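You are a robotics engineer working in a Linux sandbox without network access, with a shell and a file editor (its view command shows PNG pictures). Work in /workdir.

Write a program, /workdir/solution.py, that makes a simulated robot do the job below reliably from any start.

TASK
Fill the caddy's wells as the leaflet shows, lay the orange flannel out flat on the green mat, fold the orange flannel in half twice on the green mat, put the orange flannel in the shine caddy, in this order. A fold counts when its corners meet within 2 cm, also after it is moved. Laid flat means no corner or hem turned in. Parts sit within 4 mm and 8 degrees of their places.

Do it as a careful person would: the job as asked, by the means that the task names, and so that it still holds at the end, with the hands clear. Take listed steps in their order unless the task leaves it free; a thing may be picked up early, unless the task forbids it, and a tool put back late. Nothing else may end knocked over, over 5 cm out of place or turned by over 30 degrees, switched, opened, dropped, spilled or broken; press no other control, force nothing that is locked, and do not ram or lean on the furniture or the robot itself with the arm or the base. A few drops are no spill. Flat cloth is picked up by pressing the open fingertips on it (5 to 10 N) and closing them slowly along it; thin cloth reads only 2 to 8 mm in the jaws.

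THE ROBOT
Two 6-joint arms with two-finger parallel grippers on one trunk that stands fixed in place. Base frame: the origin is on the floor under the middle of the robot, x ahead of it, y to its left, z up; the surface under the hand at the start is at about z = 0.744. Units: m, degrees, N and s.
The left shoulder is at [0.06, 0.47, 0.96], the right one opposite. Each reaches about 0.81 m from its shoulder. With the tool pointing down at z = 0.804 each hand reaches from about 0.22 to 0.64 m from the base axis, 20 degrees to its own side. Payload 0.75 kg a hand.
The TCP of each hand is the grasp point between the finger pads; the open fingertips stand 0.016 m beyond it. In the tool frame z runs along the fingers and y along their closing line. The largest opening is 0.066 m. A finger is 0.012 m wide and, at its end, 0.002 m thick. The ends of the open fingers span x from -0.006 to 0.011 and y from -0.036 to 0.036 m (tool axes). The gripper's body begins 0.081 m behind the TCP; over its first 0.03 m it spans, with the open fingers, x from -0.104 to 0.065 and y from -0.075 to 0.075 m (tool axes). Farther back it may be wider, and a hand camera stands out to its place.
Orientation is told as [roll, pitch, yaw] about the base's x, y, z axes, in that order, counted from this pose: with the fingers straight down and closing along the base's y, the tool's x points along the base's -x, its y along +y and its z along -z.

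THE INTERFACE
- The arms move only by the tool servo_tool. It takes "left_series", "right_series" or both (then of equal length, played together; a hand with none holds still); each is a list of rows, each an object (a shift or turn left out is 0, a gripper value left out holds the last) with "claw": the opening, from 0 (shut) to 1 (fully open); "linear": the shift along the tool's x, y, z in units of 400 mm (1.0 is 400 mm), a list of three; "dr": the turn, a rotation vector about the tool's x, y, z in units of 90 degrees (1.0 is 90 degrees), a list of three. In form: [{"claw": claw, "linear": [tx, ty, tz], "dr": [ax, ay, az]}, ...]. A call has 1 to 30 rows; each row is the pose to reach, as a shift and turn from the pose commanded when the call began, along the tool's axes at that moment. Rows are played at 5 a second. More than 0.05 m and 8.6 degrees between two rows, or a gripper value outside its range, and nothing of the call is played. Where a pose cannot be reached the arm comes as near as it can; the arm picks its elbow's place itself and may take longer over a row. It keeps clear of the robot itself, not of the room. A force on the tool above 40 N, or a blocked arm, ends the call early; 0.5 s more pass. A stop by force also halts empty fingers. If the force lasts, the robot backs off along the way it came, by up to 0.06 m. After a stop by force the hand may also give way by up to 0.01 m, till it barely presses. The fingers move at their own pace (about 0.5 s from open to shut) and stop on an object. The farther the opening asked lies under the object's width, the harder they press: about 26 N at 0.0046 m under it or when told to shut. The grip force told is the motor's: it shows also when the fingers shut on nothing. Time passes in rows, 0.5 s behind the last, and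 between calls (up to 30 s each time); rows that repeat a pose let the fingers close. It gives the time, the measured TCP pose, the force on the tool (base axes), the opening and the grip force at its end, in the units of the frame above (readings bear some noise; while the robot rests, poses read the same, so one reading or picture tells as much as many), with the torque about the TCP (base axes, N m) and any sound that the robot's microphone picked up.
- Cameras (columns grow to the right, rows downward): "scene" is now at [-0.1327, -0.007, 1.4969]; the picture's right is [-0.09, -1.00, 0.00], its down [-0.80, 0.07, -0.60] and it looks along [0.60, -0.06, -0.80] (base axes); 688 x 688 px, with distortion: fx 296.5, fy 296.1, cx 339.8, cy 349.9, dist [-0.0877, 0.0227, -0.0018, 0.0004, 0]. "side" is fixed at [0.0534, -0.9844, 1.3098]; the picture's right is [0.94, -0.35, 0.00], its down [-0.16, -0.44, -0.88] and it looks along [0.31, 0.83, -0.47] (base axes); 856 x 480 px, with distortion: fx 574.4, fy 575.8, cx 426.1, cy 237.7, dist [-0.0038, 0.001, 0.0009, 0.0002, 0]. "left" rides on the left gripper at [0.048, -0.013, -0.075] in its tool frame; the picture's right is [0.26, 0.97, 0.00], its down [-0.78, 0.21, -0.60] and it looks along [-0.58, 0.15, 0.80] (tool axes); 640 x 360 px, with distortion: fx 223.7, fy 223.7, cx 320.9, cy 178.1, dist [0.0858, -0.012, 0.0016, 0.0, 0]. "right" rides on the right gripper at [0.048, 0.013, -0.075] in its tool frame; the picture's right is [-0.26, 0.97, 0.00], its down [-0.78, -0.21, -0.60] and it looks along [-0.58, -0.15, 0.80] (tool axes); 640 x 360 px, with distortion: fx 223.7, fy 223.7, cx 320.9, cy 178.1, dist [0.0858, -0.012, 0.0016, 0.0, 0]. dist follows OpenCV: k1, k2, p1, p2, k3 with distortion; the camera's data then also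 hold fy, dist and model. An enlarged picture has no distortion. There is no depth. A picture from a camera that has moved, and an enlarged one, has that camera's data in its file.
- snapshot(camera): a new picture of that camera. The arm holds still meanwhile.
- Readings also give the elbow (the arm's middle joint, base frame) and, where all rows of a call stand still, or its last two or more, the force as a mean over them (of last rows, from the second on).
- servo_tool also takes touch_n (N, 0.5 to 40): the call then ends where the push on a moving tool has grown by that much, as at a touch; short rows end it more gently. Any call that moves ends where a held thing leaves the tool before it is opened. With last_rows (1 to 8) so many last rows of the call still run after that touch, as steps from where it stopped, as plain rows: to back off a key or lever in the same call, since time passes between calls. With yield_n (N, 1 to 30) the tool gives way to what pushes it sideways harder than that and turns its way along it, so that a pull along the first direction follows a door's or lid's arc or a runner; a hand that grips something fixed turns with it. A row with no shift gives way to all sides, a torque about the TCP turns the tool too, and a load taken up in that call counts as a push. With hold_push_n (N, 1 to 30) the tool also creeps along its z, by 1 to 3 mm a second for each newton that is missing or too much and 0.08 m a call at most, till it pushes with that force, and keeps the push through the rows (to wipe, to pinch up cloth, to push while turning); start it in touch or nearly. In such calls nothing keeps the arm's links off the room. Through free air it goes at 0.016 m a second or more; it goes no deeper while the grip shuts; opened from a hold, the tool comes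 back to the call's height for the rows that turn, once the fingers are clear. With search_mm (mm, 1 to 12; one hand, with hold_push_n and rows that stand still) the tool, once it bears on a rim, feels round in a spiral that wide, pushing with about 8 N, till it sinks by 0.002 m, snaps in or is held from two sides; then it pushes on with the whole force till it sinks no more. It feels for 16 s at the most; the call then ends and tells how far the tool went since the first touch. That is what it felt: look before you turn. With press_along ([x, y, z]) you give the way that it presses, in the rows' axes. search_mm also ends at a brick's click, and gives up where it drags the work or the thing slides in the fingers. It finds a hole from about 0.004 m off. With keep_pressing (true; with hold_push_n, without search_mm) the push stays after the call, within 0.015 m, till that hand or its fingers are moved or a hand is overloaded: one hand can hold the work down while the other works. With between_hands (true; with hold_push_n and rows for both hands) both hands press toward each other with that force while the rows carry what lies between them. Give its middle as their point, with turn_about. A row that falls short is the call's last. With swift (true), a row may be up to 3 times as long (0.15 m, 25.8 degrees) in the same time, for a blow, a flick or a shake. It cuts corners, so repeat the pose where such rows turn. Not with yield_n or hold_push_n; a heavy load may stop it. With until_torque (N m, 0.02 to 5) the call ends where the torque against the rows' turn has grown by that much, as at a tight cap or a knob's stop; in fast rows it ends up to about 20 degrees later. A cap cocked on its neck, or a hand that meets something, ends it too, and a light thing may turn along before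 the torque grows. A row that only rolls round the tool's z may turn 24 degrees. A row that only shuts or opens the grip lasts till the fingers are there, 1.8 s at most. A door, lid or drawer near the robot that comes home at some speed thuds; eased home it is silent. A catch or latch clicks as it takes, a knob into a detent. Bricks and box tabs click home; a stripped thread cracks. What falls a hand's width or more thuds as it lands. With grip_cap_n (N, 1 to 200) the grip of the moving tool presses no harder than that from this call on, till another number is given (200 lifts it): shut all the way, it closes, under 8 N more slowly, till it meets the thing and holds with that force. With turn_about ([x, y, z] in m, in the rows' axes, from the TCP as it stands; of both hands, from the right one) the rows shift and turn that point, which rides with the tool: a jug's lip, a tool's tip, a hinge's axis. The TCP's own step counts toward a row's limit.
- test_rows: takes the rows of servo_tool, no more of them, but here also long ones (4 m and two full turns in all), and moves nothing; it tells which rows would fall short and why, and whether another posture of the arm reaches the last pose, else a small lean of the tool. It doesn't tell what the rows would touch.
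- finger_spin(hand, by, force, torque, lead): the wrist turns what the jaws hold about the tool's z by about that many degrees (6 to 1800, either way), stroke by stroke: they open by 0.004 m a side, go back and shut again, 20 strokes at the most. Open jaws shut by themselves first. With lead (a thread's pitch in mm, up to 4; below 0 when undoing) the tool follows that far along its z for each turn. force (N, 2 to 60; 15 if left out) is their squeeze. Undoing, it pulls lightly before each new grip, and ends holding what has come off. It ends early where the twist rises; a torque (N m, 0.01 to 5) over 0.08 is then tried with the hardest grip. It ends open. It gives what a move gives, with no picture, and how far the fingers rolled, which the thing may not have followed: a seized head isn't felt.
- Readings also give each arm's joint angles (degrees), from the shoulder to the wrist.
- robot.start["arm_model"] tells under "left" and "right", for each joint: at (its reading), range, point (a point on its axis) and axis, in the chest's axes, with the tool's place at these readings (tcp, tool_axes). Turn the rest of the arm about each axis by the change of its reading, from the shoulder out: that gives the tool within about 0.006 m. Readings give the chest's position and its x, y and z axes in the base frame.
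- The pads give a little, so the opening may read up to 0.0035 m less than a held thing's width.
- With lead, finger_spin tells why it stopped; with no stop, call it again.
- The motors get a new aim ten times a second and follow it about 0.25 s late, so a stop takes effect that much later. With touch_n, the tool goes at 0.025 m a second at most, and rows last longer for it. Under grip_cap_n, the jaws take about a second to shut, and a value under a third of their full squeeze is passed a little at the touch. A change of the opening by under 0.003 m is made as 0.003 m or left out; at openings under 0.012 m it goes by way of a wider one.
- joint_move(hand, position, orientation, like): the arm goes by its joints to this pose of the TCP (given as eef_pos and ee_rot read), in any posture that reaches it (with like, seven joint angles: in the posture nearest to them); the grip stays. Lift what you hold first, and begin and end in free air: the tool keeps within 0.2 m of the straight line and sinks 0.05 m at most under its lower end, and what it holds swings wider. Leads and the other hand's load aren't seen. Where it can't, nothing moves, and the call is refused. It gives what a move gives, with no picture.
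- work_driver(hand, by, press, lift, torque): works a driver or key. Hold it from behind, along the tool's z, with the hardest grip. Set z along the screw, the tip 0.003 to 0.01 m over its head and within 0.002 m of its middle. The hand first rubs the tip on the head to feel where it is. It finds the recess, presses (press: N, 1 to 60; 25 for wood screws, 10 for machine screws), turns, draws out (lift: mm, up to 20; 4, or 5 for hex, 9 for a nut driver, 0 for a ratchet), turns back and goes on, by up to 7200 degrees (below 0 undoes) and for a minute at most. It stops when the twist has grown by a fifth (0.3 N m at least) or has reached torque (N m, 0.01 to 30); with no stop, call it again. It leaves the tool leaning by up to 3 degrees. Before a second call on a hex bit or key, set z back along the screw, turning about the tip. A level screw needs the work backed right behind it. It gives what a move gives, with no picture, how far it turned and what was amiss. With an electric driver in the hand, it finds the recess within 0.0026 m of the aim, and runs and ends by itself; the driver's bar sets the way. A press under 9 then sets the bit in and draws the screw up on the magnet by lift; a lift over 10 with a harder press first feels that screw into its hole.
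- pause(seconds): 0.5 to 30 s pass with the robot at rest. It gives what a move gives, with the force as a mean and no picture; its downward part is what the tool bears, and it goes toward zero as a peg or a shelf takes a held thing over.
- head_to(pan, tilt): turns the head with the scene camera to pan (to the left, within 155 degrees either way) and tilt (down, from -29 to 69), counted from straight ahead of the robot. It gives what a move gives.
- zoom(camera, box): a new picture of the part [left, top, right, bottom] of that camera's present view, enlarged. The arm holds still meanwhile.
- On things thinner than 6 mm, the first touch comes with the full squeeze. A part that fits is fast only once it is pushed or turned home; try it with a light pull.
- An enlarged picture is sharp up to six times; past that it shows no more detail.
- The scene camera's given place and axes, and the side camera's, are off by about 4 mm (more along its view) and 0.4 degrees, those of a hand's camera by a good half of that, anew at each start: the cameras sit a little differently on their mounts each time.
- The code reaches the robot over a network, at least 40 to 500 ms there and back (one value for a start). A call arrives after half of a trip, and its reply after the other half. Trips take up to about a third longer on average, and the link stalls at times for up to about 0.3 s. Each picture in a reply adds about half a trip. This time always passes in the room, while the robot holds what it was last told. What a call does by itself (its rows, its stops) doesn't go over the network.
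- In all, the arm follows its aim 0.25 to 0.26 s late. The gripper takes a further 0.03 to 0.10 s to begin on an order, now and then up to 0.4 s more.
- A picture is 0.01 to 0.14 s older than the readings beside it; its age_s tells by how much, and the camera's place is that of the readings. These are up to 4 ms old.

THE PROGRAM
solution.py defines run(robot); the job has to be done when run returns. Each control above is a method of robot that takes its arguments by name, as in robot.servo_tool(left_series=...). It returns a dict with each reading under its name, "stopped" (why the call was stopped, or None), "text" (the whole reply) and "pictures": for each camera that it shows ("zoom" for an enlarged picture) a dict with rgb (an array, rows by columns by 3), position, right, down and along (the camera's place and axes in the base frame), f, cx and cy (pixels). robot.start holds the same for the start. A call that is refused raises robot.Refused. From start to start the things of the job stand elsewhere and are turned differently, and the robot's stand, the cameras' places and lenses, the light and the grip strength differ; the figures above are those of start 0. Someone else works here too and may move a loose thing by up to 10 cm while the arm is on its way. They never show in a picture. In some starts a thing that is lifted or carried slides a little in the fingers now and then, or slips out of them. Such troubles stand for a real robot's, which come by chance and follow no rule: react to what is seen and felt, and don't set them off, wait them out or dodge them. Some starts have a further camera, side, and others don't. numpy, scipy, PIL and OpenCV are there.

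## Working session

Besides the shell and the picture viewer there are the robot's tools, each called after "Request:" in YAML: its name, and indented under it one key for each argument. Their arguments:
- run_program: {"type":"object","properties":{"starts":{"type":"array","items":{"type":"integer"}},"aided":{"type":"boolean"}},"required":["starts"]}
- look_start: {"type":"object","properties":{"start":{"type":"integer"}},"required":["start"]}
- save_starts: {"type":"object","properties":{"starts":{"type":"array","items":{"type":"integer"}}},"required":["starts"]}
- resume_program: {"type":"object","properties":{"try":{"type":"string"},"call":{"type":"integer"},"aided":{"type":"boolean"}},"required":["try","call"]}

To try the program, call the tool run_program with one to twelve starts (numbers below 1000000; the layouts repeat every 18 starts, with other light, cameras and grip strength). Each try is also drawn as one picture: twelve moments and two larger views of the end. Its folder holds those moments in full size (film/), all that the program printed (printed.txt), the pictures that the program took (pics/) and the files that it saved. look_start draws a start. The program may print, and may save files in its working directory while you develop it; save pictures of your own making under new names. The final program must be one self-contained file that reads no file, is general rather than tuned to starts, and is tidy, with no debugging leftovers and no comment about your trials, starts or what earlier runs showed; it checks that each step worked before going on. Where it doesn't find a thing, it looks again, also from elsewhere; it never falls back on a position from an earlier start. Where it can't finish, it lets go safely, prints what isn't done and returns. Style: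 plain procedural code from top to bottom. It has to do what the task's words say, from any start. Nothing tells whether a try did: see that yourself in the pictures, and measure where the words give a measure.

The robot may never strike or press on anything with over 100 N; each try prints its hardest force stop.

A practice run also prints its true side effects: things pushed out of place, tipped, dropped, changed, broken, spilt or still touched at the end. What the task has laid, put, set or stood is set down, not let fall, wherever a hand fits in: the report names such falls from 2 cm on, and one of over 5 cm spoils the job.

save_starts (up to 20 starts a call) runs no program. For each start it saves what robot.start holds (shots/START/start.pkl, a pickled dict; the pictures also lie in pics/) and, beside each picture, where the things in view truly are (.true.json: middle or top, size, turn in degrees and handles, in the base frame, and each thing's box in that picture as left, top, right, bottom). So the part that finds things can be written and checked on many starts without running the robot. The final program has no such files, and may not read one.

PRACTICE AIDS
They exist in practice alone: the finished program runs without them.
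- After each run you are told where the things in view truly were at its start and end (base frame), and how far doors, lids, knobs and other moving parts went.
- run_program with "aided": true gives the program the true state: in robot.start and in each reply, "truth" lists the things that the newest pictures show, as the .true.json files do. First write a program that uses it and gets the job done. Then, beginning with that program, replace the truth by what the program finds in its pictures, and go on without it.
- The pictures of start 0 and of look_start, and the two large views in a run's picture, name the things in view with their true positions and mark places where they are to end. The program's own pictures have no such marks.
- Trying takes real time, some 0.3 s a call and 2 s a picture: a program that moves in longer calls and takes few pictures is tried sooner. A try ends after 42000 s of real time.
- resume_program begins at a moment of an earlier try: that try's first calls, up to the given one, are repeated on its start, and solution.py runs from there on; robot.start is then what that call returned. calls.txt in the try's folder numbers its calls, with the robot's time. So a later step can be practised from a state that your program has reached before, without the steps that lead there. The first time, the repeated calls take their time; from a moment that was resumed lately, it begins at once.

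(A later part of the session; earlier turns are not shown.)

Request:
run_program:
  starts: [48,49,50,51,52,53,54,55,56,57,58,59]
  aided: true

```text
start 48: the program ran to its end; ended at 1418 s after 850 calls; force stops 0; side effects: none; picture: runs/124_start48/film.png
truly, at the start (base frame, m): wax tin middle [0.24, 0.217, 0.753], turned 143.0 degrees; dauber middle [0.265, 0.424, 0.779], turned 169.0 degrees; cream jar middle [0.317, 0.267, 0.764], turned -90.0 degrees; edge dye bottle middle [0.333, 0.174, 0.777], turned -100.0 degrees; orange flannel middle [0.496, 0.279, 0.756], its own corners [[0.525, 0.268, 0.741], [0.498, 0.177, 0.741], [0.547, 0.194, 0.744], [0.43, 0.31, 0.741]], 29% lying open; green mat top [0.395, -0.085, 0.744], turned -90.0 degrees; caddy top [0.425, -0.41, 0.746], turned -90.0 degrees; heel dowel middle [0.423, 0.525, 0.769], turned 0.0 degrees; heel dowel middle [0.468, 0.525, 0.769], turned 0.0 degrees; steel shank middle [0.33, 0.523, 0.76], turned 0.0 degrees; cork filler middle [0.397, 0.586, 0.76], turned 0.0 degrees; toe plate middle [0.491, 0.585, 0.761], turned 0.0 degrees; rubber top piece middle [0.294, 0.585, 0.762], turned 0.0 degrees; leaflet middle [0.684, -0.172, 0.873], turned -89.0 degrees; shine caddy middle [0.385, -0.41, 0.756], turned -90.0 degrees; dark heel lift middle [0.394, 0.673, 0.761], turned 0.0 degrees
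truly, at the end (base frame, m): wax tin middle [0.287, -0.329, 0.759], turned 121.0 degrees; dauber middle [0.285, -0.39, 0.785], turned 132.0 degrees; cream jar middle [0.285, -0.447, 0.77], turned 111.0 degrees; edge dye bottle middle [0.284, -0.506, 0.783], turned 118.0 degrees; orange flannel middle [0.428, -0.405, 0.75], its own corners [[0.423, -0.313, 0.753], [0.418, -0.318, 0.765], [0.418, -0.315, 0.75], [0.423, -0.349, 0.749]], 26% lying open; green mat top [0.395, -0.085, 0.744], turned -90.0 degrees; caddy top [0.429, -0.411, 0.746], turned -90.0 degrees; rubber top piece middle [0.294, 0.585, 0.762], turned 0.0 degrees; dark heel lift middle [0.294, 0.673, 0.761], turned 0.0 degrees; steel shank middle [0.33, 0.523, 0.76], turned 0.0 degrees; cork filler middle [0.397, 0.586, 0.76], turned 0.0 degrees; dark heel lift middle [0.394, 0.673, 0.761], turned 0.0 degrees; parts board middle [0.395, 0.665, 0.756], turned -90.0 degrees; heel dowel middle [0.423, 0.525, 0.769], turned 0.0 degrees; leather sole middle [0.395, 0.773, 0.768], turned 0.0 degrees; heel dowel middle [0.468, 0.525, 0.769], turned 0.0 degrees

start 49: the program ran to its end; ended at 1123 s after 631 calls; force stops 0; side effects: none; picture: runs/124_start49/film.png
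truly, at the start (base frame, m): wax tin middle [0.392, 0.175, 0.753], turned -165.0 degrees; dauber middle [0.297, 0.221, 0.779], turned -165.0 degrees; cream jar middle [0.405, 0.387, 0.764], turned 174.0 degrees; edge dye bottle middle [0.305, 0.151, 0.777], turned 132.0 degrees; orange flannel middle [0.583, 0.25, 0.759], its own corners [[0.606, 0.224, 0.741], [0.567, 0.163, 0.763], [0.607, 0.157, 0.741], [0.512, 0.289, 0.741]], 28% lying open; green mat top [0.445, -0.085, 0.744], turned -90.0 degrees; caddy top [0.475, -0.41, 0.746], turned -90.0 degrees; heel dowel middle [0.472, 0.525, 0.769], turned 0.0 degrees; steel shank middle [0.38, 0.523, 0.76], turned 0.0 degrees; heel dowel middle [0.517, 0.525, 0.769], turned 0.0 degrees; shine caddy middle [0.435, -0.41, 0.756], turned -90.0 degrees; cork filler middle [0.447, 0.586, 0.76], turned 0.0 degrees; rubber top piece middle [0.344, 0.585, 0.762], turned 0.0 degrees; toe plate middle [0.541, 0.585, 0.761], turned 0.0 degrees
truly, at the end (base frame, m): wax tin middle [0.326, -0.329, 0.759], turned 131.0 degrees; dauber middle [0.327, -0.392, 0.785], turned -164.0 degrees; cream jar middle [0.326, -0.449, 0.77], turned -10.0 degrees; edge dye bottle middle [0.329, -0.508, 0.783], turned -3.0 degrees; orange flannel middle [0.479, -0.412, 0.751], its own corners [[0.499, -0.325, 0.758], [0.475, -0.322, 0.753], [0.476, -0.32, 0.751], [0.483, -0.335, 0.763]], 26% lying open; green mat top [0.445, -0.085, 0.744], turned -90.0 degrees; caddy top [0.47, -0.411, 0.746], turned -90.0 degrees; rubber top piece middle [0.344, 0.585, 0.762], turned 0.0 degrees; dark heel lift middle [0.344, 0.673, 0.761], turned 0.0 degrees; steel shank middle [0.38, 0.523, 0.76], turned 0.0 degrees; cork filler middle [0.447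, 0.586, 0.76], turned 0.0 degrees; dark heel lift middle [0.444, 0.673, 0.761], turned 0.0 degrees; parts board middle [0.445, 0.665, 0.756], turned -90.0 degrees; heel dowel middle [0.472, 0.525, 0.769], turned 0.0 degrees; leather sole middle [0.445, 0.773, 0.768], turned 0.0 degrees; heel dowel middle [0.517, 0.525, 0.769], turned 0.0 degrees

start 50: the program ran to its end; ended at 1594 s after 913 calls; force stops 0; side effects: none; picture: runs/124_start50/film.png
truly, at the start (base frame, m): wax tin middle [0.238, 0.553, 0.753], turned 164.0 degrees; dauber middle [0.225, 0.315, 0.779], turned -136.0 degrees; cream jar middle [0.325, 0.525, 0.764], turned -42.0 degrees; edge dye bottle middle [0.285, 0.388, 0.777], turned -92.0 degrees; orange flannel middle [0.476, 0.44, 0.755], its own corners [[0.515, 0.427, 0.741], [0.477, 0.344, 0.741], [0.482, 0.336, 0.743], [0.403, 0.479, 0.742]], 37% lying open; green mat top [0.345, 0.065, 0.744], turned -90.0 degrees; caddy top [0.375, -0.26, 0.746], turned -90.0 degrees; shine caddy middle [0.335, -0.26, 0.756], turned -90.0 degrees; leaflet middle [0.627, -0.01, 0.873], turned -94.0 degrees; steel shank middle [0.28, 0.673, 0.76], turned 0.0 degrees; heel dowel middle [0.372, 0.675, 0.769], turned 0.0 degrees; heel dowel middle [0.417, 0.675, 0.769], turned 0.0 degrees
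truly, at the end (base frame, m): wax tin middle [0.236, -0.171, 0.759], turned -15.0 degrees; dauber middle [0.235, -0.235, 0.785], turned -133.0 degrees; cream jar middle [0.234, -0.291, 0.77], turned -40.0 degrees; edge dye bottle middle [0.234, -0.348, 0.783], turned 162.0 degrees; orange flannel middle [0.375, -0.259, 0.752], its own corners [[0.353, -0.171, 0.75], [0.371, -0.171, 0.753], [0.363, -0.17, 0.753], [0.361, -0.165, 0.747]], 26% lying open; green mat top [0.345, 0.065, 0.744], turned -90.0 degrees; caddy top [0.379, -0.256, 0.746], turned -91.0 degrees; steel shank middle [0.28, 0.673, 0.76], turned 0.0 degrees; heel dowel middle [0.372, 0.675, 0.769], turned 0.0 degrees; rubber top piece middle [0.244, 0.735, 0.762], turned 0.0 degrees; toe half middle [0.378, -0.698, 0.761], turned 0.0 degrees; heel dowel middle [0.417, 0.675, 0.769], turned 0.0 degrees; cork filler middle [0.347, 0.736, 0.76], turned 0.0 degrees; toe plate middle [0.441, 0.735, 0.761], turned 0.0 degrees; toe half middle [0.378, -0.782, 0.761], turned 0.0 degrees; dark heel lift middle [0.244, 0.823, 0.761], turned 0.0 degrees

start 51: the program ran to its end; ended at 1037 s after 668 calls; force stops 0; side effects: none; picture: runs/124_start51/film.png
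truly, at the start (base frame, m): wax tin middle [0.305, 0.451, 0.753], turned -14.0 degrees; dauber middle [0.274, 0.308, 0.779], turned -147.0 degrees; cream jar middle [0.338, 0.294, 0.764], turned 168.0 degrees; edge dye bottle middle [0.393, 0.421, 0.777], turned -177.0 degrees; orange flannel middle [0.549, 0.348, 0.758], its own corners [[0.581, 0.312, 0.741], [0.537, 0.237, 0.741], [0.568, 0.293, 0.757], [0.469, 0.431, 0.741]], 30% lying open; green mat top [0.445, 0.015, 0.744], turned -90.0 degrees; caddy top [0.475, -0.31, 0.746], turned -90.0 degrees; steel shank middle [0.38, 0.623, 0.76], turned 0.0 degrees; heel dowel middle [0.472, 0.625, 0.769], turned 0.0 degrees; shine caddy middle [0.435, -0.31, 0.756], turned -90.0 degrees; heel dowel middle [0.517, 0.625, 0.769], turned 0.0 degrees; rubber top piece middle [0.344, 0.685, 0.762], turned 0.0 degrees; cork filler middle [0.447, 0.686, 0.76], turned 0.0 degrees
truly, at the end (base frame, m): wax tin middle [0.331, -0.228, 0.759], turned -92.0 degrees; dauber middle [0.331, -0.291, 0.785], turned -159.0 degrees; cream jar middle [0.333, -0.348, 0.77], turned 141.0 degrees; edge dye bottle middle [0.331, -0.406, 0.783], turned 152.0 degrees; orange flannel middle [0.474, -0.316, 0.751], its own corners [[0.46, -0.231, 0.76], [0.442, -0.231, 0.752], [0.446, -0.227, 0.754], [0.465, -0.227, 0.747]], 25% lying open; green mat top [0.445, 0.015, 0.744], turned -90.0 degrees; caddy top [0.475, -0.31, 0.746], turned -90.0 degrees; rubber top piece middle [0.344, 0.685, 0.762], turned 0.0 degrees; steel shank middle [0.38, 0.623, 0.76], turned 0.0 degrees; dark heel lift middle [0.344, 0.773, 0.761], turned 0.0 degrees; cork filler middle [0.447, 0.686, 0.76], turned 0.0 degrees; heel dowel middle [0.472,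 0.625, 0.769], turned 0.0 degrees; dark heel lift middle [0.444, 0.773, 0.761], turned 0.0 degrees; heel dowel middle [0.517, 0.625, 0.769], turned 0.0 degrees; toe half middle [0.478, -0.748, 0.761], turned 0.0 degrees; parts board middle [0.445, 0.765, 0.756], turned -90.0 degrees

start 52: the program ran to its end; ended at 964 s after 634 calls; force stops 0; side effects: none; picture: runs/124_start52/film.png
truly, at the start (base frame, m): wax tin middle [0.326, 0.432, 0.753], turned -46.0 degrees; dauber middle [0.463, 0.463, 0.779], turned -102.0 degrees; cream jar middle [0.451, 0.294, 0.764], turned 157.0 degrees; edge dye bottle middle [0.341, 0.328, 0.777], turned 33.0 degrees; orange flannel middle [0.623, 0.375, 0.757], its own corners [[0.663, 0.368, 0.741], [0.658, 0.281, 0.741], [0.696, 0.303, 0.743], [0.518, 0.397, 0.741]], 30% lying open; green mat top [0.495, 0.015, 0.744], turned -90.0 degrees; caddy top [0.525, -0.31, 0.746], turned -90.0 degrees; steel shank middle [0.43, 0.623, 0.76], turned 0.0 degrees; heel dowel middle [0.523, 0.625, 0.769], turned 0.0 degrees; rubber top piece middle [0.394, 0.685, 0.762], turned 0.0 degrees
truly, at the end (base frame, m): wax tin middle [0.383, -0.228, 0.759], turned -125.0 degrees; dauber middle [0.381, -0.291, 0.785], turned -146.0 degrees; cream jar middle [0.381, -0.346, 0.77], turned 134.0 degrees; edge dye bottle middle [0.381, -0.405, 0.783], turned 24.0 degrees; orange flannel middle [0.512, -0.309, 0.751], its own corners [[0.483, -0.22, 0.758], [0.49, -0.217, 0.751], [0.49, -0.22, 0.75], [0.484, -0.222, 0.75]], 26% lying open; green mat top [0.495, 0.015, 0.744], turned -90.0 degrees; caddy top [0.525, -0.31, 0.746], turned -90.0 degrees; rubber top piece middle [0.394, 0.685, 0.762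], turned 0.0 degrees; steel shank middle [0.43, 0.623, 0.76], turned 0.0 degrees; dark heel lift middle [0.394, 0.773, 0.761], turned 0.0 degrees; cork filler middle [0.497, 0.686, 0.76], turned 0.0 degrees; heel dowel middle [0.523, 0.625, 0.769], turned 0.0 degrees; dark heel lift middle [0.494, 0.773, 0.761], turned 0.0 degrees; toe half middle [0.528, -0.748, 0.761], turned 0.0 degrees; parts board middle [0.495, 0.765, 0.756], turned -90.0 degrees; heel dowel middle [0.568, 0.625, 0.769], turned 0.0 degrees

start 53: the program ran to its end; ended at 1275 s after 705 calls; force stops 0; side effects: none; picture: runs/124_start53/film.png
truly, at the start (base frame, m): wax tin middle [0.442, 0.344, 0.753], turned -144.0 degrees; dauber middle [0.472, 0.154, 0.779], turned -143.0 degrees; cream jar middle [0.358, 0.198, 0.764], turned -116.0 degrees; edge dye bottle middle [0.357, 0.264, 0.777], turned 8.0 degrees; orange flannel middle [0.558, 0.2, 0.756], its own corners [[0.594, 0.169, 0.741], [0.555, 0.093, 0.741], [0.59, 0.123, 0.757], [0.467, 0.304, 0.741]], 32% lying open; green mat top [0.495, -0.135, 0.744], turned -90.0 degrees; caddy top [0.525, -0.46, 0.746], turned -90.0 degrees; steel shank middle [0.43, 0.473, 0.76], turned 0.0 degrees; heel dowel middle [0.522, 0.475, 0.769], turned 0.0 degrees; heel dowel middle [0.567, 0.475, 0.769], turned 0.0 degrees; rubber top piece middle [0.394, 0.535, 0.762], turned 0.0 degrees; cork filler middle [0.497, 0.536, 0.76], turned 0.0 degrees
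truly, at the end (base frame, m): wax tin middle [0.383, -0.376, 0.759], turned 135.0 degrees; dauber middle [0.382, -0.44, 0.785], turned 154.0 degrees; cream jar middle [0.383, -0.497, 0.77], turned 116.0 degrees; edge dye bottle middle [0.381, -0.555, 0.783], turned -139.0 degrees; orange flannel middle [0.536, -0.459, 0.751], its own corners [[0.535, -0.365, 0.753], [0.524, -0.374, 0.758], [0.533, -0.371, 0.758], [0.537, -0.366, 0.753]], 26% lying open; green mat top [0.495, -0.135, 0.744], turned -90.0 degrees; caddy top [0.525, -0.46, 0.746], turned -90.0 degrees; dark heel lift middle [0.394, 0.623, 0.761], turned 0.0 degrees; rubber top piece middle [0.394, 0.535, 0.762], turned 0.0 degrees; steel shank middle [0.43, 0.473, 0.76], turned 0.0 degrees; dark heel lift middle [0.494, 0.623, 0.761], turned 0.0 degrees; leather sole middle [0.495, 0.723, 0.768], turned 0.0 degrees; cork filler middle [0.497, 0.536, 0.76], turned 0.0 degrees; parts board middle [0.495, 0.615, 0.756], turned -90.0 degrees; shine caddy middle [0.485, -0.46, 0.756], turned -90.0 degrees; heel dowel middle [0.522, 0.475, 0.769], turned 0.0 degrees

start 54: the program ran to its end; ended at 1254 s after 664 calls; force stops 0; side effects: none; picture: runs/124_start54/film.png
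truly, at the start (base frame, m): wax tin middle [0.269, 0.389, 0.753], turned 8.0 degrees; dauber middle [0.311, 0.091, 0.779], turned -24.0 degrees; cream jar middle [0.444, 0.328, 0.764], turned 154.0 degrees; edge dye bottle middle [0.325, 0.207, 0.777], turned -17.0 degrees; orange flannel middle [0.436, 0.156, 0.757], its own corners [[0.471, 0.136, 0.741], [0.437, 0.058, 0.741], [0.481, 0.072, 0.742], [0.361, 0.2, 0.741]], 32% lying open; green mat top [0.395, -0.135, 0.744], turned -90.0 degrees; caddy top [0.425, -0.46, 0.746], turned -90.0 degrees; steel shank middle [0.33, 0.473, 0.76], turned 0.0 degrees; heel dowel middle [0.422, 0.475, 0.769], turned 0.0 degrees; heel dowel middle [0.467, 0.475, 0.769], turned 0.0 degrees
truly, at the end (base frame, m): wax tin middle [0.283, -0.377, 0.759], turned -62.0 degrees; dauber middle [0.281, -0.441, 0.785], turned -18.0 degrees; cream jar middle [0.281, -0.497, 0.77], turned -14.0 degrees; edge dye bottle middle [0.283, -0.554, 0.783], turned -154.0 degrees; orange flannel middle [0.419, -0.461, 0.751], its own corners [[0.409, -0.366, 0.749], [0.408, -0.395, 0.748], [0.403, -0.375, 0.748], [0.409, -0.371, 0.758]], 26% lying open; green mat top [0.395, -0.135, 0.744], turned -90.0 degrees; caddy top [0.425, -0.46, 0.746], turned -90.0 degrees; dark heel lift middle [0.294, 0.623, 0.761], turned 0.0 degrees; rubber top piece middle [0.294, 0.535, 0.762], turned 0.0 degrees; dark heel lift middle [0.394, 0.623, 0.761], turned 0.0 degrees; leather sole middle [0.395, 0.723, 0.768], turned 0.0 degrees; cork filler middle [0.397, 0.536, 0.76], turned 0.0 degrees; parts board middle [0.395, 0.615, 0.756], turned -90.0 degrees; steel shank middle [0.33, 0.473, 0.76], turned 0.0 degrees; heel dowel middle [0.422, 0.475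, 0.769], turned 0.0 degrees; pale heel lift middle [0.494, 0.623, 0.761], turned 0.0 degrees

start 55: the program ran to its end; ended at 1233 s after 706 calls; force stops 0; side effects: none; picture: runs/124_start55/film.png
truly, at the start (base frame, m): wax tin middle [0.344, 0.299, 0.753], turned -88.0 degrees; dauber middle [0.312, 0.089, 0.779], turned -42.0 degrees; cream jar middle [0.4, 0.086, 0.764], turned -93.0 degrees; edge dye bottle middle [0.374, 0.156, 0.777], turned -101.0 degrees; orange flannel middle [0.636, 0.19, 0.753], its own corners [[0.668, 0.173, 0.741], [0.637, 0.086, 0.741], [0.622, 0.079, 0.749], [0.544, 0.26, 0.741]], 37% lying open; green mat top [0.495, -0.135, 0.744], turned -90.0 degrees; caddy top [0.525, -0.46, 0.746], turned -90.0 degrees; steel shank middle [0.43, 0.473, 0.76], turned 0.0 degrees
truly, at the end (base frame, m): wax tin middle [0.383, -0.378, 0.759], turned -159.0 degrees; dauber middle [0.381, -0.44, 0.785], turned -167.0 degrees; cream jar middle [0.382, -0.496, 0.77], turned 133.0 degrees; edge dye bottle middle [0.381, -0.555, 0.783], turned 123.0 degrees; orange flannel middle [0.529, -0.463, 0.751], its own corners [[0.528, -0.369, 0.747], [0.525, -0.396, 0.748], [0.523, -0.374, 0.747], [0.519, -0.377, 0.754]], 26% lying open; green mat top [0.495, -0.135, 0.744], turned -90.0 degrees; caddy top [0.525, -0.46, 0.746], turned -90.0 degrees; dark heel lift middle [0.394, 0.623, 0.761], turned 0.0 degrees; rubber top piece middle [0.394, 0.535, 0.762], turned 0.0 degrees; steel shank middle [0.43, 0.473, 0.76], turned 0.0 degrees; dark heel lift middle [0.494, 0.623, 0.761], turned 0.0 degrees; leather sole middle [0.495, 0.723, 0.768], turned 0.0 degrees; parts board middle [0.495, 0.615, 0.756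], turned -90.0 degrees; cork filler middle [0.497, 0.536, 0.76], turned 0.0 degrees; shine caddy middle [0.485, -0.46, 0.756], turned -90.0 degrees; heel dowel middle [0.523, 0.475, 0.769], turned 0.0 degrees

start 56: the program ran to its end; ended at 1160 s after 666 calls; force stops 0; side effects: none; picture: runs/124_start56/film.png
truly, at the start (base frame, m): wax tin middle [0.357, 0.349, 0.753], turned 146.0 degrees; dauber middle [0.269, 0.063, 0.779], turned -17.0 degrees; cream jar middle [0.381, 0.215, 0.764], turned -94.0 degrees; edge dye bottle middle [0.36, 0.147, 0.777], turned 86.0 degrees; orange flannel middle [0.531, 0.164, 0.755], its own corners [[0.561, 0.152, 0.741], [0.532, 0.056, 0.741], [0.546, 0.065, 0.743], [0.446, 0.223, 0.741]], 37% lying open; green mat top [0.445, -0.135, 0.744], turned -90.0 degrees; caddy top [0.475, -0.46, 0.746], turned -90.0 degrees; steel shank middle [0.38, 0.473, 0.76], turned 0.0 degrees; heel dowel middle [0.473, 0.475, 0.769], turned 0.0 degrees; heel dowel middle [0.518, 0.475, 0.769], turned 0.0 degrees; shine caddy middle [0.435, -0.46, 0.756], turned -90.0 degrees; rubber top piece middle [0.344, 0.535, 0.762], turned 0.0 degrees; cork filler middle [0.447, 0.536, 0.76], turned 0.0 degrees
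truly, at the end (base frame, m): wax tin middle [0.329, -0.377, 0.759], turned 64.0 degrees; dauber middle [0.33, -0.441, 0.785], turned -17.0 degrees; cream jar middle [0.33, -0.498, 0.77], turned -176.0 degrees; edge dye bottle middle [0.329, -0.555, 0.783], turned -56.0 degrees; orange flannel middle [0.493, -0.463, 0.753], its own corners [[0.49, -0.36, 0.758], [0.511, -0.387, 0.748], [0.515, -0.374, 0.747], [0.506, -0.499, 0.766]], 26% lying open; green mat top [0.445, -0.135, 0.744], turned -90.0 degrees; caddy top [0.473, -0.461, 0.746], turned -90.0 degrees; dark heel lift middle [0.344, 0.623, 0.761], turned 0.0 degrees; rubber top piece middle [0.344, 0.535, 0.762], turned 0.0 degrees; dark heel lift middle [0.444, 0.623, 0.761], turned 0.0 degrees; steel shank middle [0.38, 0.473, 0.76], turned 0.0 degrees; cork filler middle [0.447, 0.536, 0.76], turned 0.0 degrees; leather sole middle [0.445, 0.723, 0.768], turned 0.0 degrees; parts board middle [0.445, 0.615, 0.756], turned -90.0 degrees; heel dowel middle [0.473, 0.475, 0.769], turned 0.0 degrees; shine caddy middle [0.433, -0.461, 0.756], turned -90.0 degrees

start 57: the program ran to its end; ended at 1035 s after 629 calls; force stops 0; side effects: none; picture: runs/124_start57/film.png
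truly, at the start (base frame, m): wax tin middle [0.38, 0.354, 0.753], turned -11.0 degrees; dauber middle [0.336, 0.139, 0.779], turned -23.0 degrees; cream jar middle [0.301, 0.279, 0.764], turned 109.0 degrees; edge dye bottle middle [0.296, 0.374, 0.777], turned -120.0 degrees; orange flannel middle [0.579, 0.285, 0.755], its own corners [[0.612, 0.268, 0.741], [0.58, 0.195, 0.741], [0.61, 0.187, 0.741], [0.486, 0.32, 0.741]], 35% lying open; green mat top [0.445, -0.085, 0.744], turned -90.0 degrees; caddy top [0.475, -0.41, 0.746], turned -90.0 degrees; steel shank middle [0.38, 0.523, 0.76], turned 0.0 degrees; heel dowel middle [0.472, 0.525, 0.769], turned 0.0 degrees; heel dowel middle [0.517, 0.525, 0.769], turned 0.0 degrees; leaflet middle [0.728, -0.201, 0.873], turned -93.0 degrees; shine caddy middle [0.435, -0.41, 0.756], turned -90.0 degrees
truly, at the end (base frame, m): wax tin middle [0.332, -0.326, 0.759], turned -85.0 degrees; dauber middle [0.331, -0.389, 0.785], turned -28.0 degrees; cream jar middle [0.332, -0.448, 0.77], turned -50.0 degrees; edge dye bottle middle [0.332, -0.504, 0.783], turned 73.0 degrees; orange flannel middle [0.466, -0.411, 0.751], its own corners [[0.465, -0.327, 0.751], [0.446, -0.317, 0.759], [0.444, -0.313, 0.752], [0.452, -0.334, 0.755]], 28% lying open; green mat top [0.445, -0.085, 0.744], turned -90.0 degrees; caddy top [0.475, -0.41, 0.746], turned -90.0 degrees; rubber top piece middle [0.344, 0.585, 0.762], turned 0.0 degrees; dark heel lift middle [0.344, 0.673, 0.761], turned 0.0 degrees; steel shank middle [0.38, 0.523, 0.76], turned 0.0 degrees; cork filler middle [0.447, 0.586, 0.76], turned 0.0 degrees; dark heel lift middle [0.444, 0.673, 0.761], turned 0.0 degrees; parts board middle [0.445, 0.665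, 0.756], turned -90.0 degrees; heel dowel middle [0.472, 0.525, 0.769], turned 0.0 degrees; leather sole middle [0.445, 0.773, 0.768], turned 0.0 degrees; heel dowel middle [0.517, 0.525, 0.769], turned 0.0 degrees

start 58: the program ran to its end; ended at 1393 s after 830 calls; force stops 0; side effects: none; picture: runs/124_start58/film.png
truly, at the start (base frame, m): wax tin middle [0.343, 0.172, 0.753], turned 34.0 degrees; dauber middle [0.35, 0.304, 0.779], turned 171.0 degrees; cream jar middle [0.47, 0.357, 0.764], turned -118.0 degrees; edge dye bottle middle [0.453, 0.155, 0.777], turned -59.0 degrees; orange flannel middle [0.635, 0.192, 0.757], its own corners [[0.657, 0.172, 0.741], [0.649, 0.104, 0.758], [0.65, 0.091, 0.761], [0.579, 0.271, 0.741]], 29% lying open; green mat top [0.495, -0.135, 0.744], turned -90.0 degrees; caddy top [0.525, -0.46, 0.746], turned -90.0 degrees; steel shank middle [0.43, 0.473, 0.76], turned 0.0 degrees; heel dowel middle [0.523, 0.475, 0.769], turned 0.0 degrees; rubber top piece middle [0.394, 0.535, 0.762], turned 0.0 degrees; heel dowel middle [0.568, 0.475, 0.769], turned 0.0 degrees; cork filler middle [0.497, 0.536, 0.76], turned 0.0 degrees; shine caddy middle [0.485, -0.46, 0.756], turned -90.0 degrees
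truly, at the end (base frame, m): wax tin middle [0.383, -0.377, 0.759], turned 21.0 degrees; dauber middle [0.382, -0.441, 0.785], turned 178.0 degrees; cream jar middle [0.384, -0.498, 0.77], turned 74.0 degrees; edge dye bottle middle [0.384, -0.556, 0.783], turned 162.0 degrees; orange flannel middle [0.532, -0.462, 0.751], its own corners [[0.524, -0.371, 0.748], [0.528, -0.374, 0.757], [0.527, -0.371, 0.756], [0.532, -0.373, 0.755]], 26% lying open; green mat top [0.495, -0.135, 0.744], turned -90.0 degrees; caddy top [0.526, -0.46, 0.746], turned -90.0 degrees; dark heel lift middle [0.394, 0.623, 0.761], turned 0.0 degrees; rubber top piece middle [0.394, 0.535, 0.762], turned 0.0 degrees; steel shank middle [0.43, 0.473, 0.76], turned 0.0 degrees; dark heel lift middle [0.494, 0.623, 0.761], turned 0.0 degrees; cork filler middle [0.497, 0.536, 0.76], turned 0.0 degrees; parts board middle [0.495, 0.615, 0.756], turned -90.0 degrees; leather sole middle [0.495, 0.723, 0.768], turned 0.0 degrees; shine caddy middle [0.486, -0.461, 0.756], turned -90.0 degrees; heel dowel middle [0.523, 0.475, 0.769], turned 0.0 degrees

start 59: the program ran to its end; ended at 1001 s after 619 calls; force stops 0; side effects: none; picture: runs/124_start59/film.png
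truly, at the start (base frame, m): wax tin middle [0.352, 0.513, 0.753], turned 90.0 degrees; dauber middle [0.337, 0.302, 0.779], turned -141.0 degrees; cream jar middle [0.345, 0.402, 0.764], turned -33.0 degrees; edge dye bottle middle [0.435, 0.313, 0.777], turned 137.0 degrees; orange flannel middle [0.593, 0.403, 0.756], its own corners [[0.616, 0.38, 0.741], [0.583, 0.298, 0.741], [0.624, 0.305, 0.742], [0.514, 0.458, 0.741]], 32% lying open; green mat top [0.445, 0.065, 0.744], turned -90.0 degrees; caddy top [0.475, -0.26, 0.746], turned -90.0 degrees; shine caddy middle [0.435, -0.26, 0.756], turned -90.0 degrees; steel shank middle [0.38, 0.673, 0.76], turned 0.0 degrees; heel dowel middle [0.473, 0.675, 0.769], turned 0.0 degrees; rubber top piece middle [0.344, 0.735, 0.762], turned 0.0 degrees; heel dowel middle [0.518, 0.675, 0.769], turned 0.0 degrees
truly, at the end (base frame, m): wax tin middle [0.331, -0.177, 0.759], turned 5.0 degrees; dauber middle [0.331, -0.24, 0.785], turned -163.0 degrees; cream jar middle [0.331, -0.296, 0.77], turned -79.0 degrees; edge dye bottle middle [0.331, -0.355, 0.783], turned 117.0 degrees; orange flannel middle [0.477, -0.262, 0.751], its own corners [[0.48, -0.165, 0.754], [0.471, -0.16, 0.758], [0.468, -0.159, 0.754], [0.437, -0.296, 0.757]], 27% lying open; green mat top [0.445, 0.065, 0.744], turned -90.0 degrees; caddy top [0.475, -0.26, 0.746], turned -90.0 degrees; steel shank middle [0.38, 0.673, 0.76], turned 0.0 degrees; rubber top piece middle [0.344, 0.735, 0.762], turned 0.0 degrees; heel dowel middle [0.473, 0.675, 0.769], turned 0.0 degrees; cork filler middle [0.447, 0.736, 0.76], turned 0.0 degrees; dark heel lift middle [0.344, 0.823, 0.761], turned 0.0 degrees; toe half middle [0.478, -0.698,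 0.761], turned 0.0 degrees; heel dowel middle [0.518, 0.675, 0.769], turned 0.0 degrees; toe half middle [0.477, -0.782, 0.761], turned 0.0 degrees; dark heel lift middle [0.444, 0.823, 0.761], turned 0.0 degrees
```

```bash
cd /workdir && ls dev | tr '\n' ' ' && wc -l dev/[0-9]*.py && python3 dev/t113.py turn_packet,crimp_packet,diag1,stow runs/124_* 2>&1 | head -80
```

```text
10_core.py 20_survey.py 25_hands.py 30_parts.py 35_flannel.py 40_cloth.py 45_hems.py 47_iron.py 50_flatten.py 60_fold.py 70_stow.py 80_job.py __pycache__ _cache.py _dbl12.py _flat12.py _flat3.py _laid12.py _quart12.py _slid12.py _state.py _v.py base0.py both.sh build.sh cache.py calls.py cl.sh corners.py corners_s.pkl crops.py dbg.py dry.py e1.py e10.py e11.py e12.py e13.py e14.py e15.py e16.py e17.py e18.py e19.py e2.py e20.py e21.py e22.py e23.py e24.py e25.py e26.py e27.py e28.py e29.py e3.py e30.py e31.py e32.py e33.py e34.py e35.py e4.py e40.py e41.py e42.py e43.py e44.py e45.py e46.py e47.py e48.py e49.py e5.py e50.py e51.py e52.py e53.py e54.py e55.py e56.py e57.py e58.py e59.py e6.py e60.py e61.py e62.py e7.py e8.py e9.py ed.py ed_tmp.py ends.py ex.py final.py final_122.py fl.sh fl2.sh held.pkl last.sh lg.sh lib.py load.py mont.py names.py obs1.pkl old_cloth.py old_cloth17.py old_flannel.py old_flatten.py old_flatten2.py old_flatten3.py old_flatten4.py old_flatten5.py old_fold.py old_fold10.py old_fold11.py old_fold12.py old_fold13.py old_fold14.py old_fold15.py old_fold16.py old_fold17.py old_fold18.py old_fold19.py old_fold2.py old_fold3.py old_fold4.py old_fold5.py old_fold6.py old_fold7.py old_fold8.py old_fold9.py old_hems.py old_hems15.py old_hems2.py old_job21.py old_parts.py old_parts2.py old_parts20.py old_parts3.py old_stow.py old_stow_e44.py packets.pkl peeks.py replay.py resume.py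 seq.py sh.sh shape.py show.sh sim.py sum.py t1.py t10.py t100.py t101.py t102.py t103.py t11.py t110.py t111.py t112.py t113.py t114.py t115.py t116.py t117.py t118.py t119.py t12.py t120.py t121.py t122.py t123.py t124.py t125.py t126.py t127.py t128.py t129.py t13.py t130.py t14.py t140.py t141.py t142.py t143.py t144.py t145.py t146.py t147.py t148.py t149.py t15.py t150.py t16.py t17.py t18.py t19.py t2.py t20.py t21.py t22.py t23.py t24.py t25.py t26.py t27.py t28.py t29.py t3.py t30.py t31.py t32.py t33.py t34.py t4.py t40.py t41.py t42.py t43.py t44.py t45.py t46.py t5.py t50.py t51.py t52.py t53.py t54.py t55.py t56.py t57.py t58.py t59.py t6.py t60.py t61.py t62.py t63.py t64.py t65.py t66.py t7.py t70.py t71.py t72.py t73.py t74.py t75.py t76.py t77.py t78.py t79.py t8.py t80.py t81.py t82.py t83.py t84.py t85.py t86.py t87.py t88.py t89.py t9.py t90.py t91.py t92.py t93.py t94.py t95.py t96.py t97.py t98.py tips.py unused.py util.py wellrows.pkl wells.pkl x_face.py    456 dev/10_core.py
   367 dev/20_survey.py
   137 dev/25_hands.py
   540 dev/30_parts.py
   252 dev/35_flannel.py
   115 dev/40_cloth.py
   164 dev/45_hems.py
    68 dev/47_iron.py
   216 dev/50_flatten.py
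   304 dev/60_fold.py
    36 dev/70_stow.py
    90 dev/80_job.py
  2745 total
 48.0 turn_pac z1 (-21 -27  3) (  8  -3  3) ( -3  -0 21) max 37 xy 37 top  -4  -1 box   4  -1 gap 4
 48.0 crimp_pa z1 (-20 -26  3) (  8   1  1) (  4   2 15) max 39 xy 39 top   1   1 box   9   0 gap 2
 48.0 diag1    z1 (-22 -25  2) (  9   3  1) (  5   5 13) max 42 xy 42 top  -0   3 box   8   1 gap 0
 48.0 stow     z6 (-22 -26 -1) (  5  -2  3) ( -2  -2 15) max 36 xy 36 top  -3  -3 box   7  -4 gap 7
 49.0 turn_pac z1 ( -2   3  0) ( 10  -4 16) ( -7  -4 14) max 21 xy 17 top  -5   3 box   2   1 gap 3
 49.0 crimp_pa z1 ( -2   2  1) ( 10  -5 15) ( -6  -5 14) max 20 xy 16 top  -4   3 box   3   0 gap 3
 49.0 diag1    z1 ( -1   2  1) ( 12  -5 14) ( -5  -3 14) max 20 xy 17 top  -0   4 box   7   1 gap 7
 49.0 stow     z7 ( -2  -1  2) ( 13 -20  7) ( -6 -16 12) max 25 xy 24 top  -2  -3 box  14  -9 gap 17
 50.0 turn_pac z1 ( -3  -5  6) (  3 -12  7) (-10   6  0) max 24 xy 22 top -14   1 box   2   3 gap 5
 50.0 crimp_pa z1 ( -3  -4  2) (  3 -10  4) (-14   8  0) max 25 xy 24 top -13  -1 box   3   1 gap 5
 50.0 diag1    z1 ( -1  -4  3) (  5  -9  4) (-10   8  0) max 23 xy 23 top -12  -0 box   4   1 gap 5
 50.0 stow     z3 ( -3  -5  6) (  1 -12  6) (-10   3  3) max 18 xy 18 top -12  -6 box   1  -3 gap 1
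 51.0 turn_pac z5 (  3  -2  0) ( 10  -7 -1) ( -3   2 11) max 20 xy 16 top  -3  -6 box  11  -1 gap 9
 51.0 crimp_pa z4 (  3  -2  1) (  9  -7 -1) ( -3   1 12) max 19 xy 14 top  -4  -5 box  10   0 gap 9
 51.0 diag1    z4 (  4  -2  0) ( 10  -7 -1) (  0   2 13) max 19 xy 13 top  -1  -3 box  11  -1 gap 9
 51.0 stow     z8 (  5  -2  2) ( 13 -19 -5) (  7 -16  8) max 24 xy 23 top   5 -11 box  19  -1 gap 18
 52.0 turn_pac z3 (  4  -4  1) (  7  -2  2) ( -1   2 10) max 12 xy  9 top  -5  -4 box   5  -2 gap 4
 52.0 crimp_pa z3 (  3  -5  1) (  6  -2  2) ( -2   2  6) max 10 xy  9 top  -5  -4 box   5  -1 gap 3
 52.0 diag1    z3 (  4  -4  1) (  7  -1  2) (  2   4  6) max  9 xy  8 top  -4  -5 box   5  -1 gap 3
 52.0 stow     z6 (  4  -5  0) (  7  -3  1) (  1   2  8) max 11 xy  8 top  -4  -0 box   7  -1 gap 9
 53.0 turn_pac z7 (  0  -3  1) ( -6   4  4) (-16   8 12) max 22 xy 19 top -10  -0 box   0   4 gap 7
 53.0 crimp_pa z6 ( -0  -3  1) ( -5   5  4) (-16   9  8) max 21 xy 20 top  -9   3 box  -1   4 gap 6
 53.0 diag1    z4 ( -0  -2  1) ( -4   9  3) (-11  14  3) max 19 xy 19 top  -7   7 box  -1  10 gap 6
 53.0 stow     z9 (  1  -2  0) ( -6  -3  5) (-14   2  5) max 16 xy 15 top -11  -4 box   3  -0 gap 7
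 54.0 turn_pac z1 (-15 -18  1) (  9  -0  0) ( -3  -7 11) max 30 xy 30 top  -3  -0 box   9  -1 gap 1
 54.0 crimp_pa z1 (-14 -18  1) ( 11   2  1) (  1  -5 12) max 32 xy 32 top  -1  -0 box  10  -2 gap 1
 54.0 diag1    z1 (-14 -17  1) ( 11   2  1) (  4   0 12) max 31 xy 31 top  -1   2 box   8   0 gap 0
 54.0 stow     z4 (-14 -15  0) ( 11   0  1) (  7  -3 10) max 29 xy 29 top   2   2 box  12  -2 gap 3
 55.0 turn_pac z1 (-15 -16  1) (  7   5  0) (-13   2 14) max 31 xy 31 top  -6   5 box   7   0 gap 1
 55.0 crimp_pa z1 (-15 -16  1) (  6   6  0) (-10   6 11) max 31 xy 31 top  -5   5 box   7   2 gap 0
 55.0 diag1    z1 (-13 -13  1) (  8   9  0) ( -7  11  5) max 31 xy 31 top  -3  10 box  11   6 gap 2
 55.0 stow     z3 (-14 -17  1) (  7   0  0) ( -5   1  7) max 27 xy 27 top  -4  -1 box   9  -7 gap 1
 56.0 turn_pac z3 (-12   4 -2) ( -8  40 -1) (-88 -73 10) max 138 xy 138 top  -5  38 box   2  39 gap 11
 56.0 crimp_pa z1 (-11   4  0) ( -1  42  0) (-86 -70 11) max 141 xy 141 top  -5  40 box   1  42 gap 5
 56.0 diag1    z2 ( -9   4  0) ( -0  41 -1) (-87 -69 12) max 141 xy 141 top  -3  42 box   1  43 gap 6
 56.0 stow     z3 (-11  -8  1) (-12  26 11) (-81 -95 19) max 140 xy 140 top -12  16 box  -0  13 gap 5
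 57.0 turn_pac z1 ( -3  -1  9) ( -1 -14  4) (-19 -12 10) max 25 xy 23 top -26  -1 box  -1  -1 gap 0
 57.0 crimp_pa z2 ( -3  -1  9) (  0 -14  3) (-13 -10  6) max 18 xy 17 top -24  -3 box  -1  -1 gap 0
 57.0 diag1    z1 ( -2  -1  9) (  1 -14  3) (-14  -8  9) max 19 xy 17 top -22  -3 box  -1  -1 gap 1
 57.0 stow     z8 ( -2  -4  7) ( -1 -25 -1) (-14 -18  3) max 25 xy 25 top -24 -11 box  -0  -6 gap 1
 58.0 turn_pac z1 (  2  -6  8) ( -1   4 11) (-11  -2  9) max 15 xy 14 top  -3  -1 box   2   1 gap 4
 58.0 crimp_pa z1 (  3  -5  6) (  2   5  9) ( -2   2  9) max 10 xy  9 top  -1  -2 box   2   3 gap 4
 58.0 diag1    z1 (  3  -4  5) (  2   5  8) ( -1   2  9) max 10 xy  9 top   1  -0 box   3   2 gap 3
 58.0 stow     z4 (  4  -7  7) (  2  -2  8) (  0  -5  9) max 11 xy  8 top  -1  -4 box   3  -0 gap 5
 59.0 turn_pac z5 (  0  -1  7) (  1  -8  7) (-122 -65 10) max 139 xy 138 top  -6  -6 box   2   0 gap 4
 59.0 crimp_pa z5 ( -1  -0  5) (  4  -7  6) (-123 -65  9) max 140 xy 140 top  -5  -7 box   3   1 gap 4
 59.0 diag1    z4 ( -1  -0  5) (  4  -7  5) (-122 -67 10) max 140 xy 140 top  -3  -6 box   4  -1 gap 4
 59.0 stow     z10 (  1  -3  4) (  3 -13  0) (-123 -68  3) max 140 xy 140 top  -6 -12 box   5  -4 gap 6
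```

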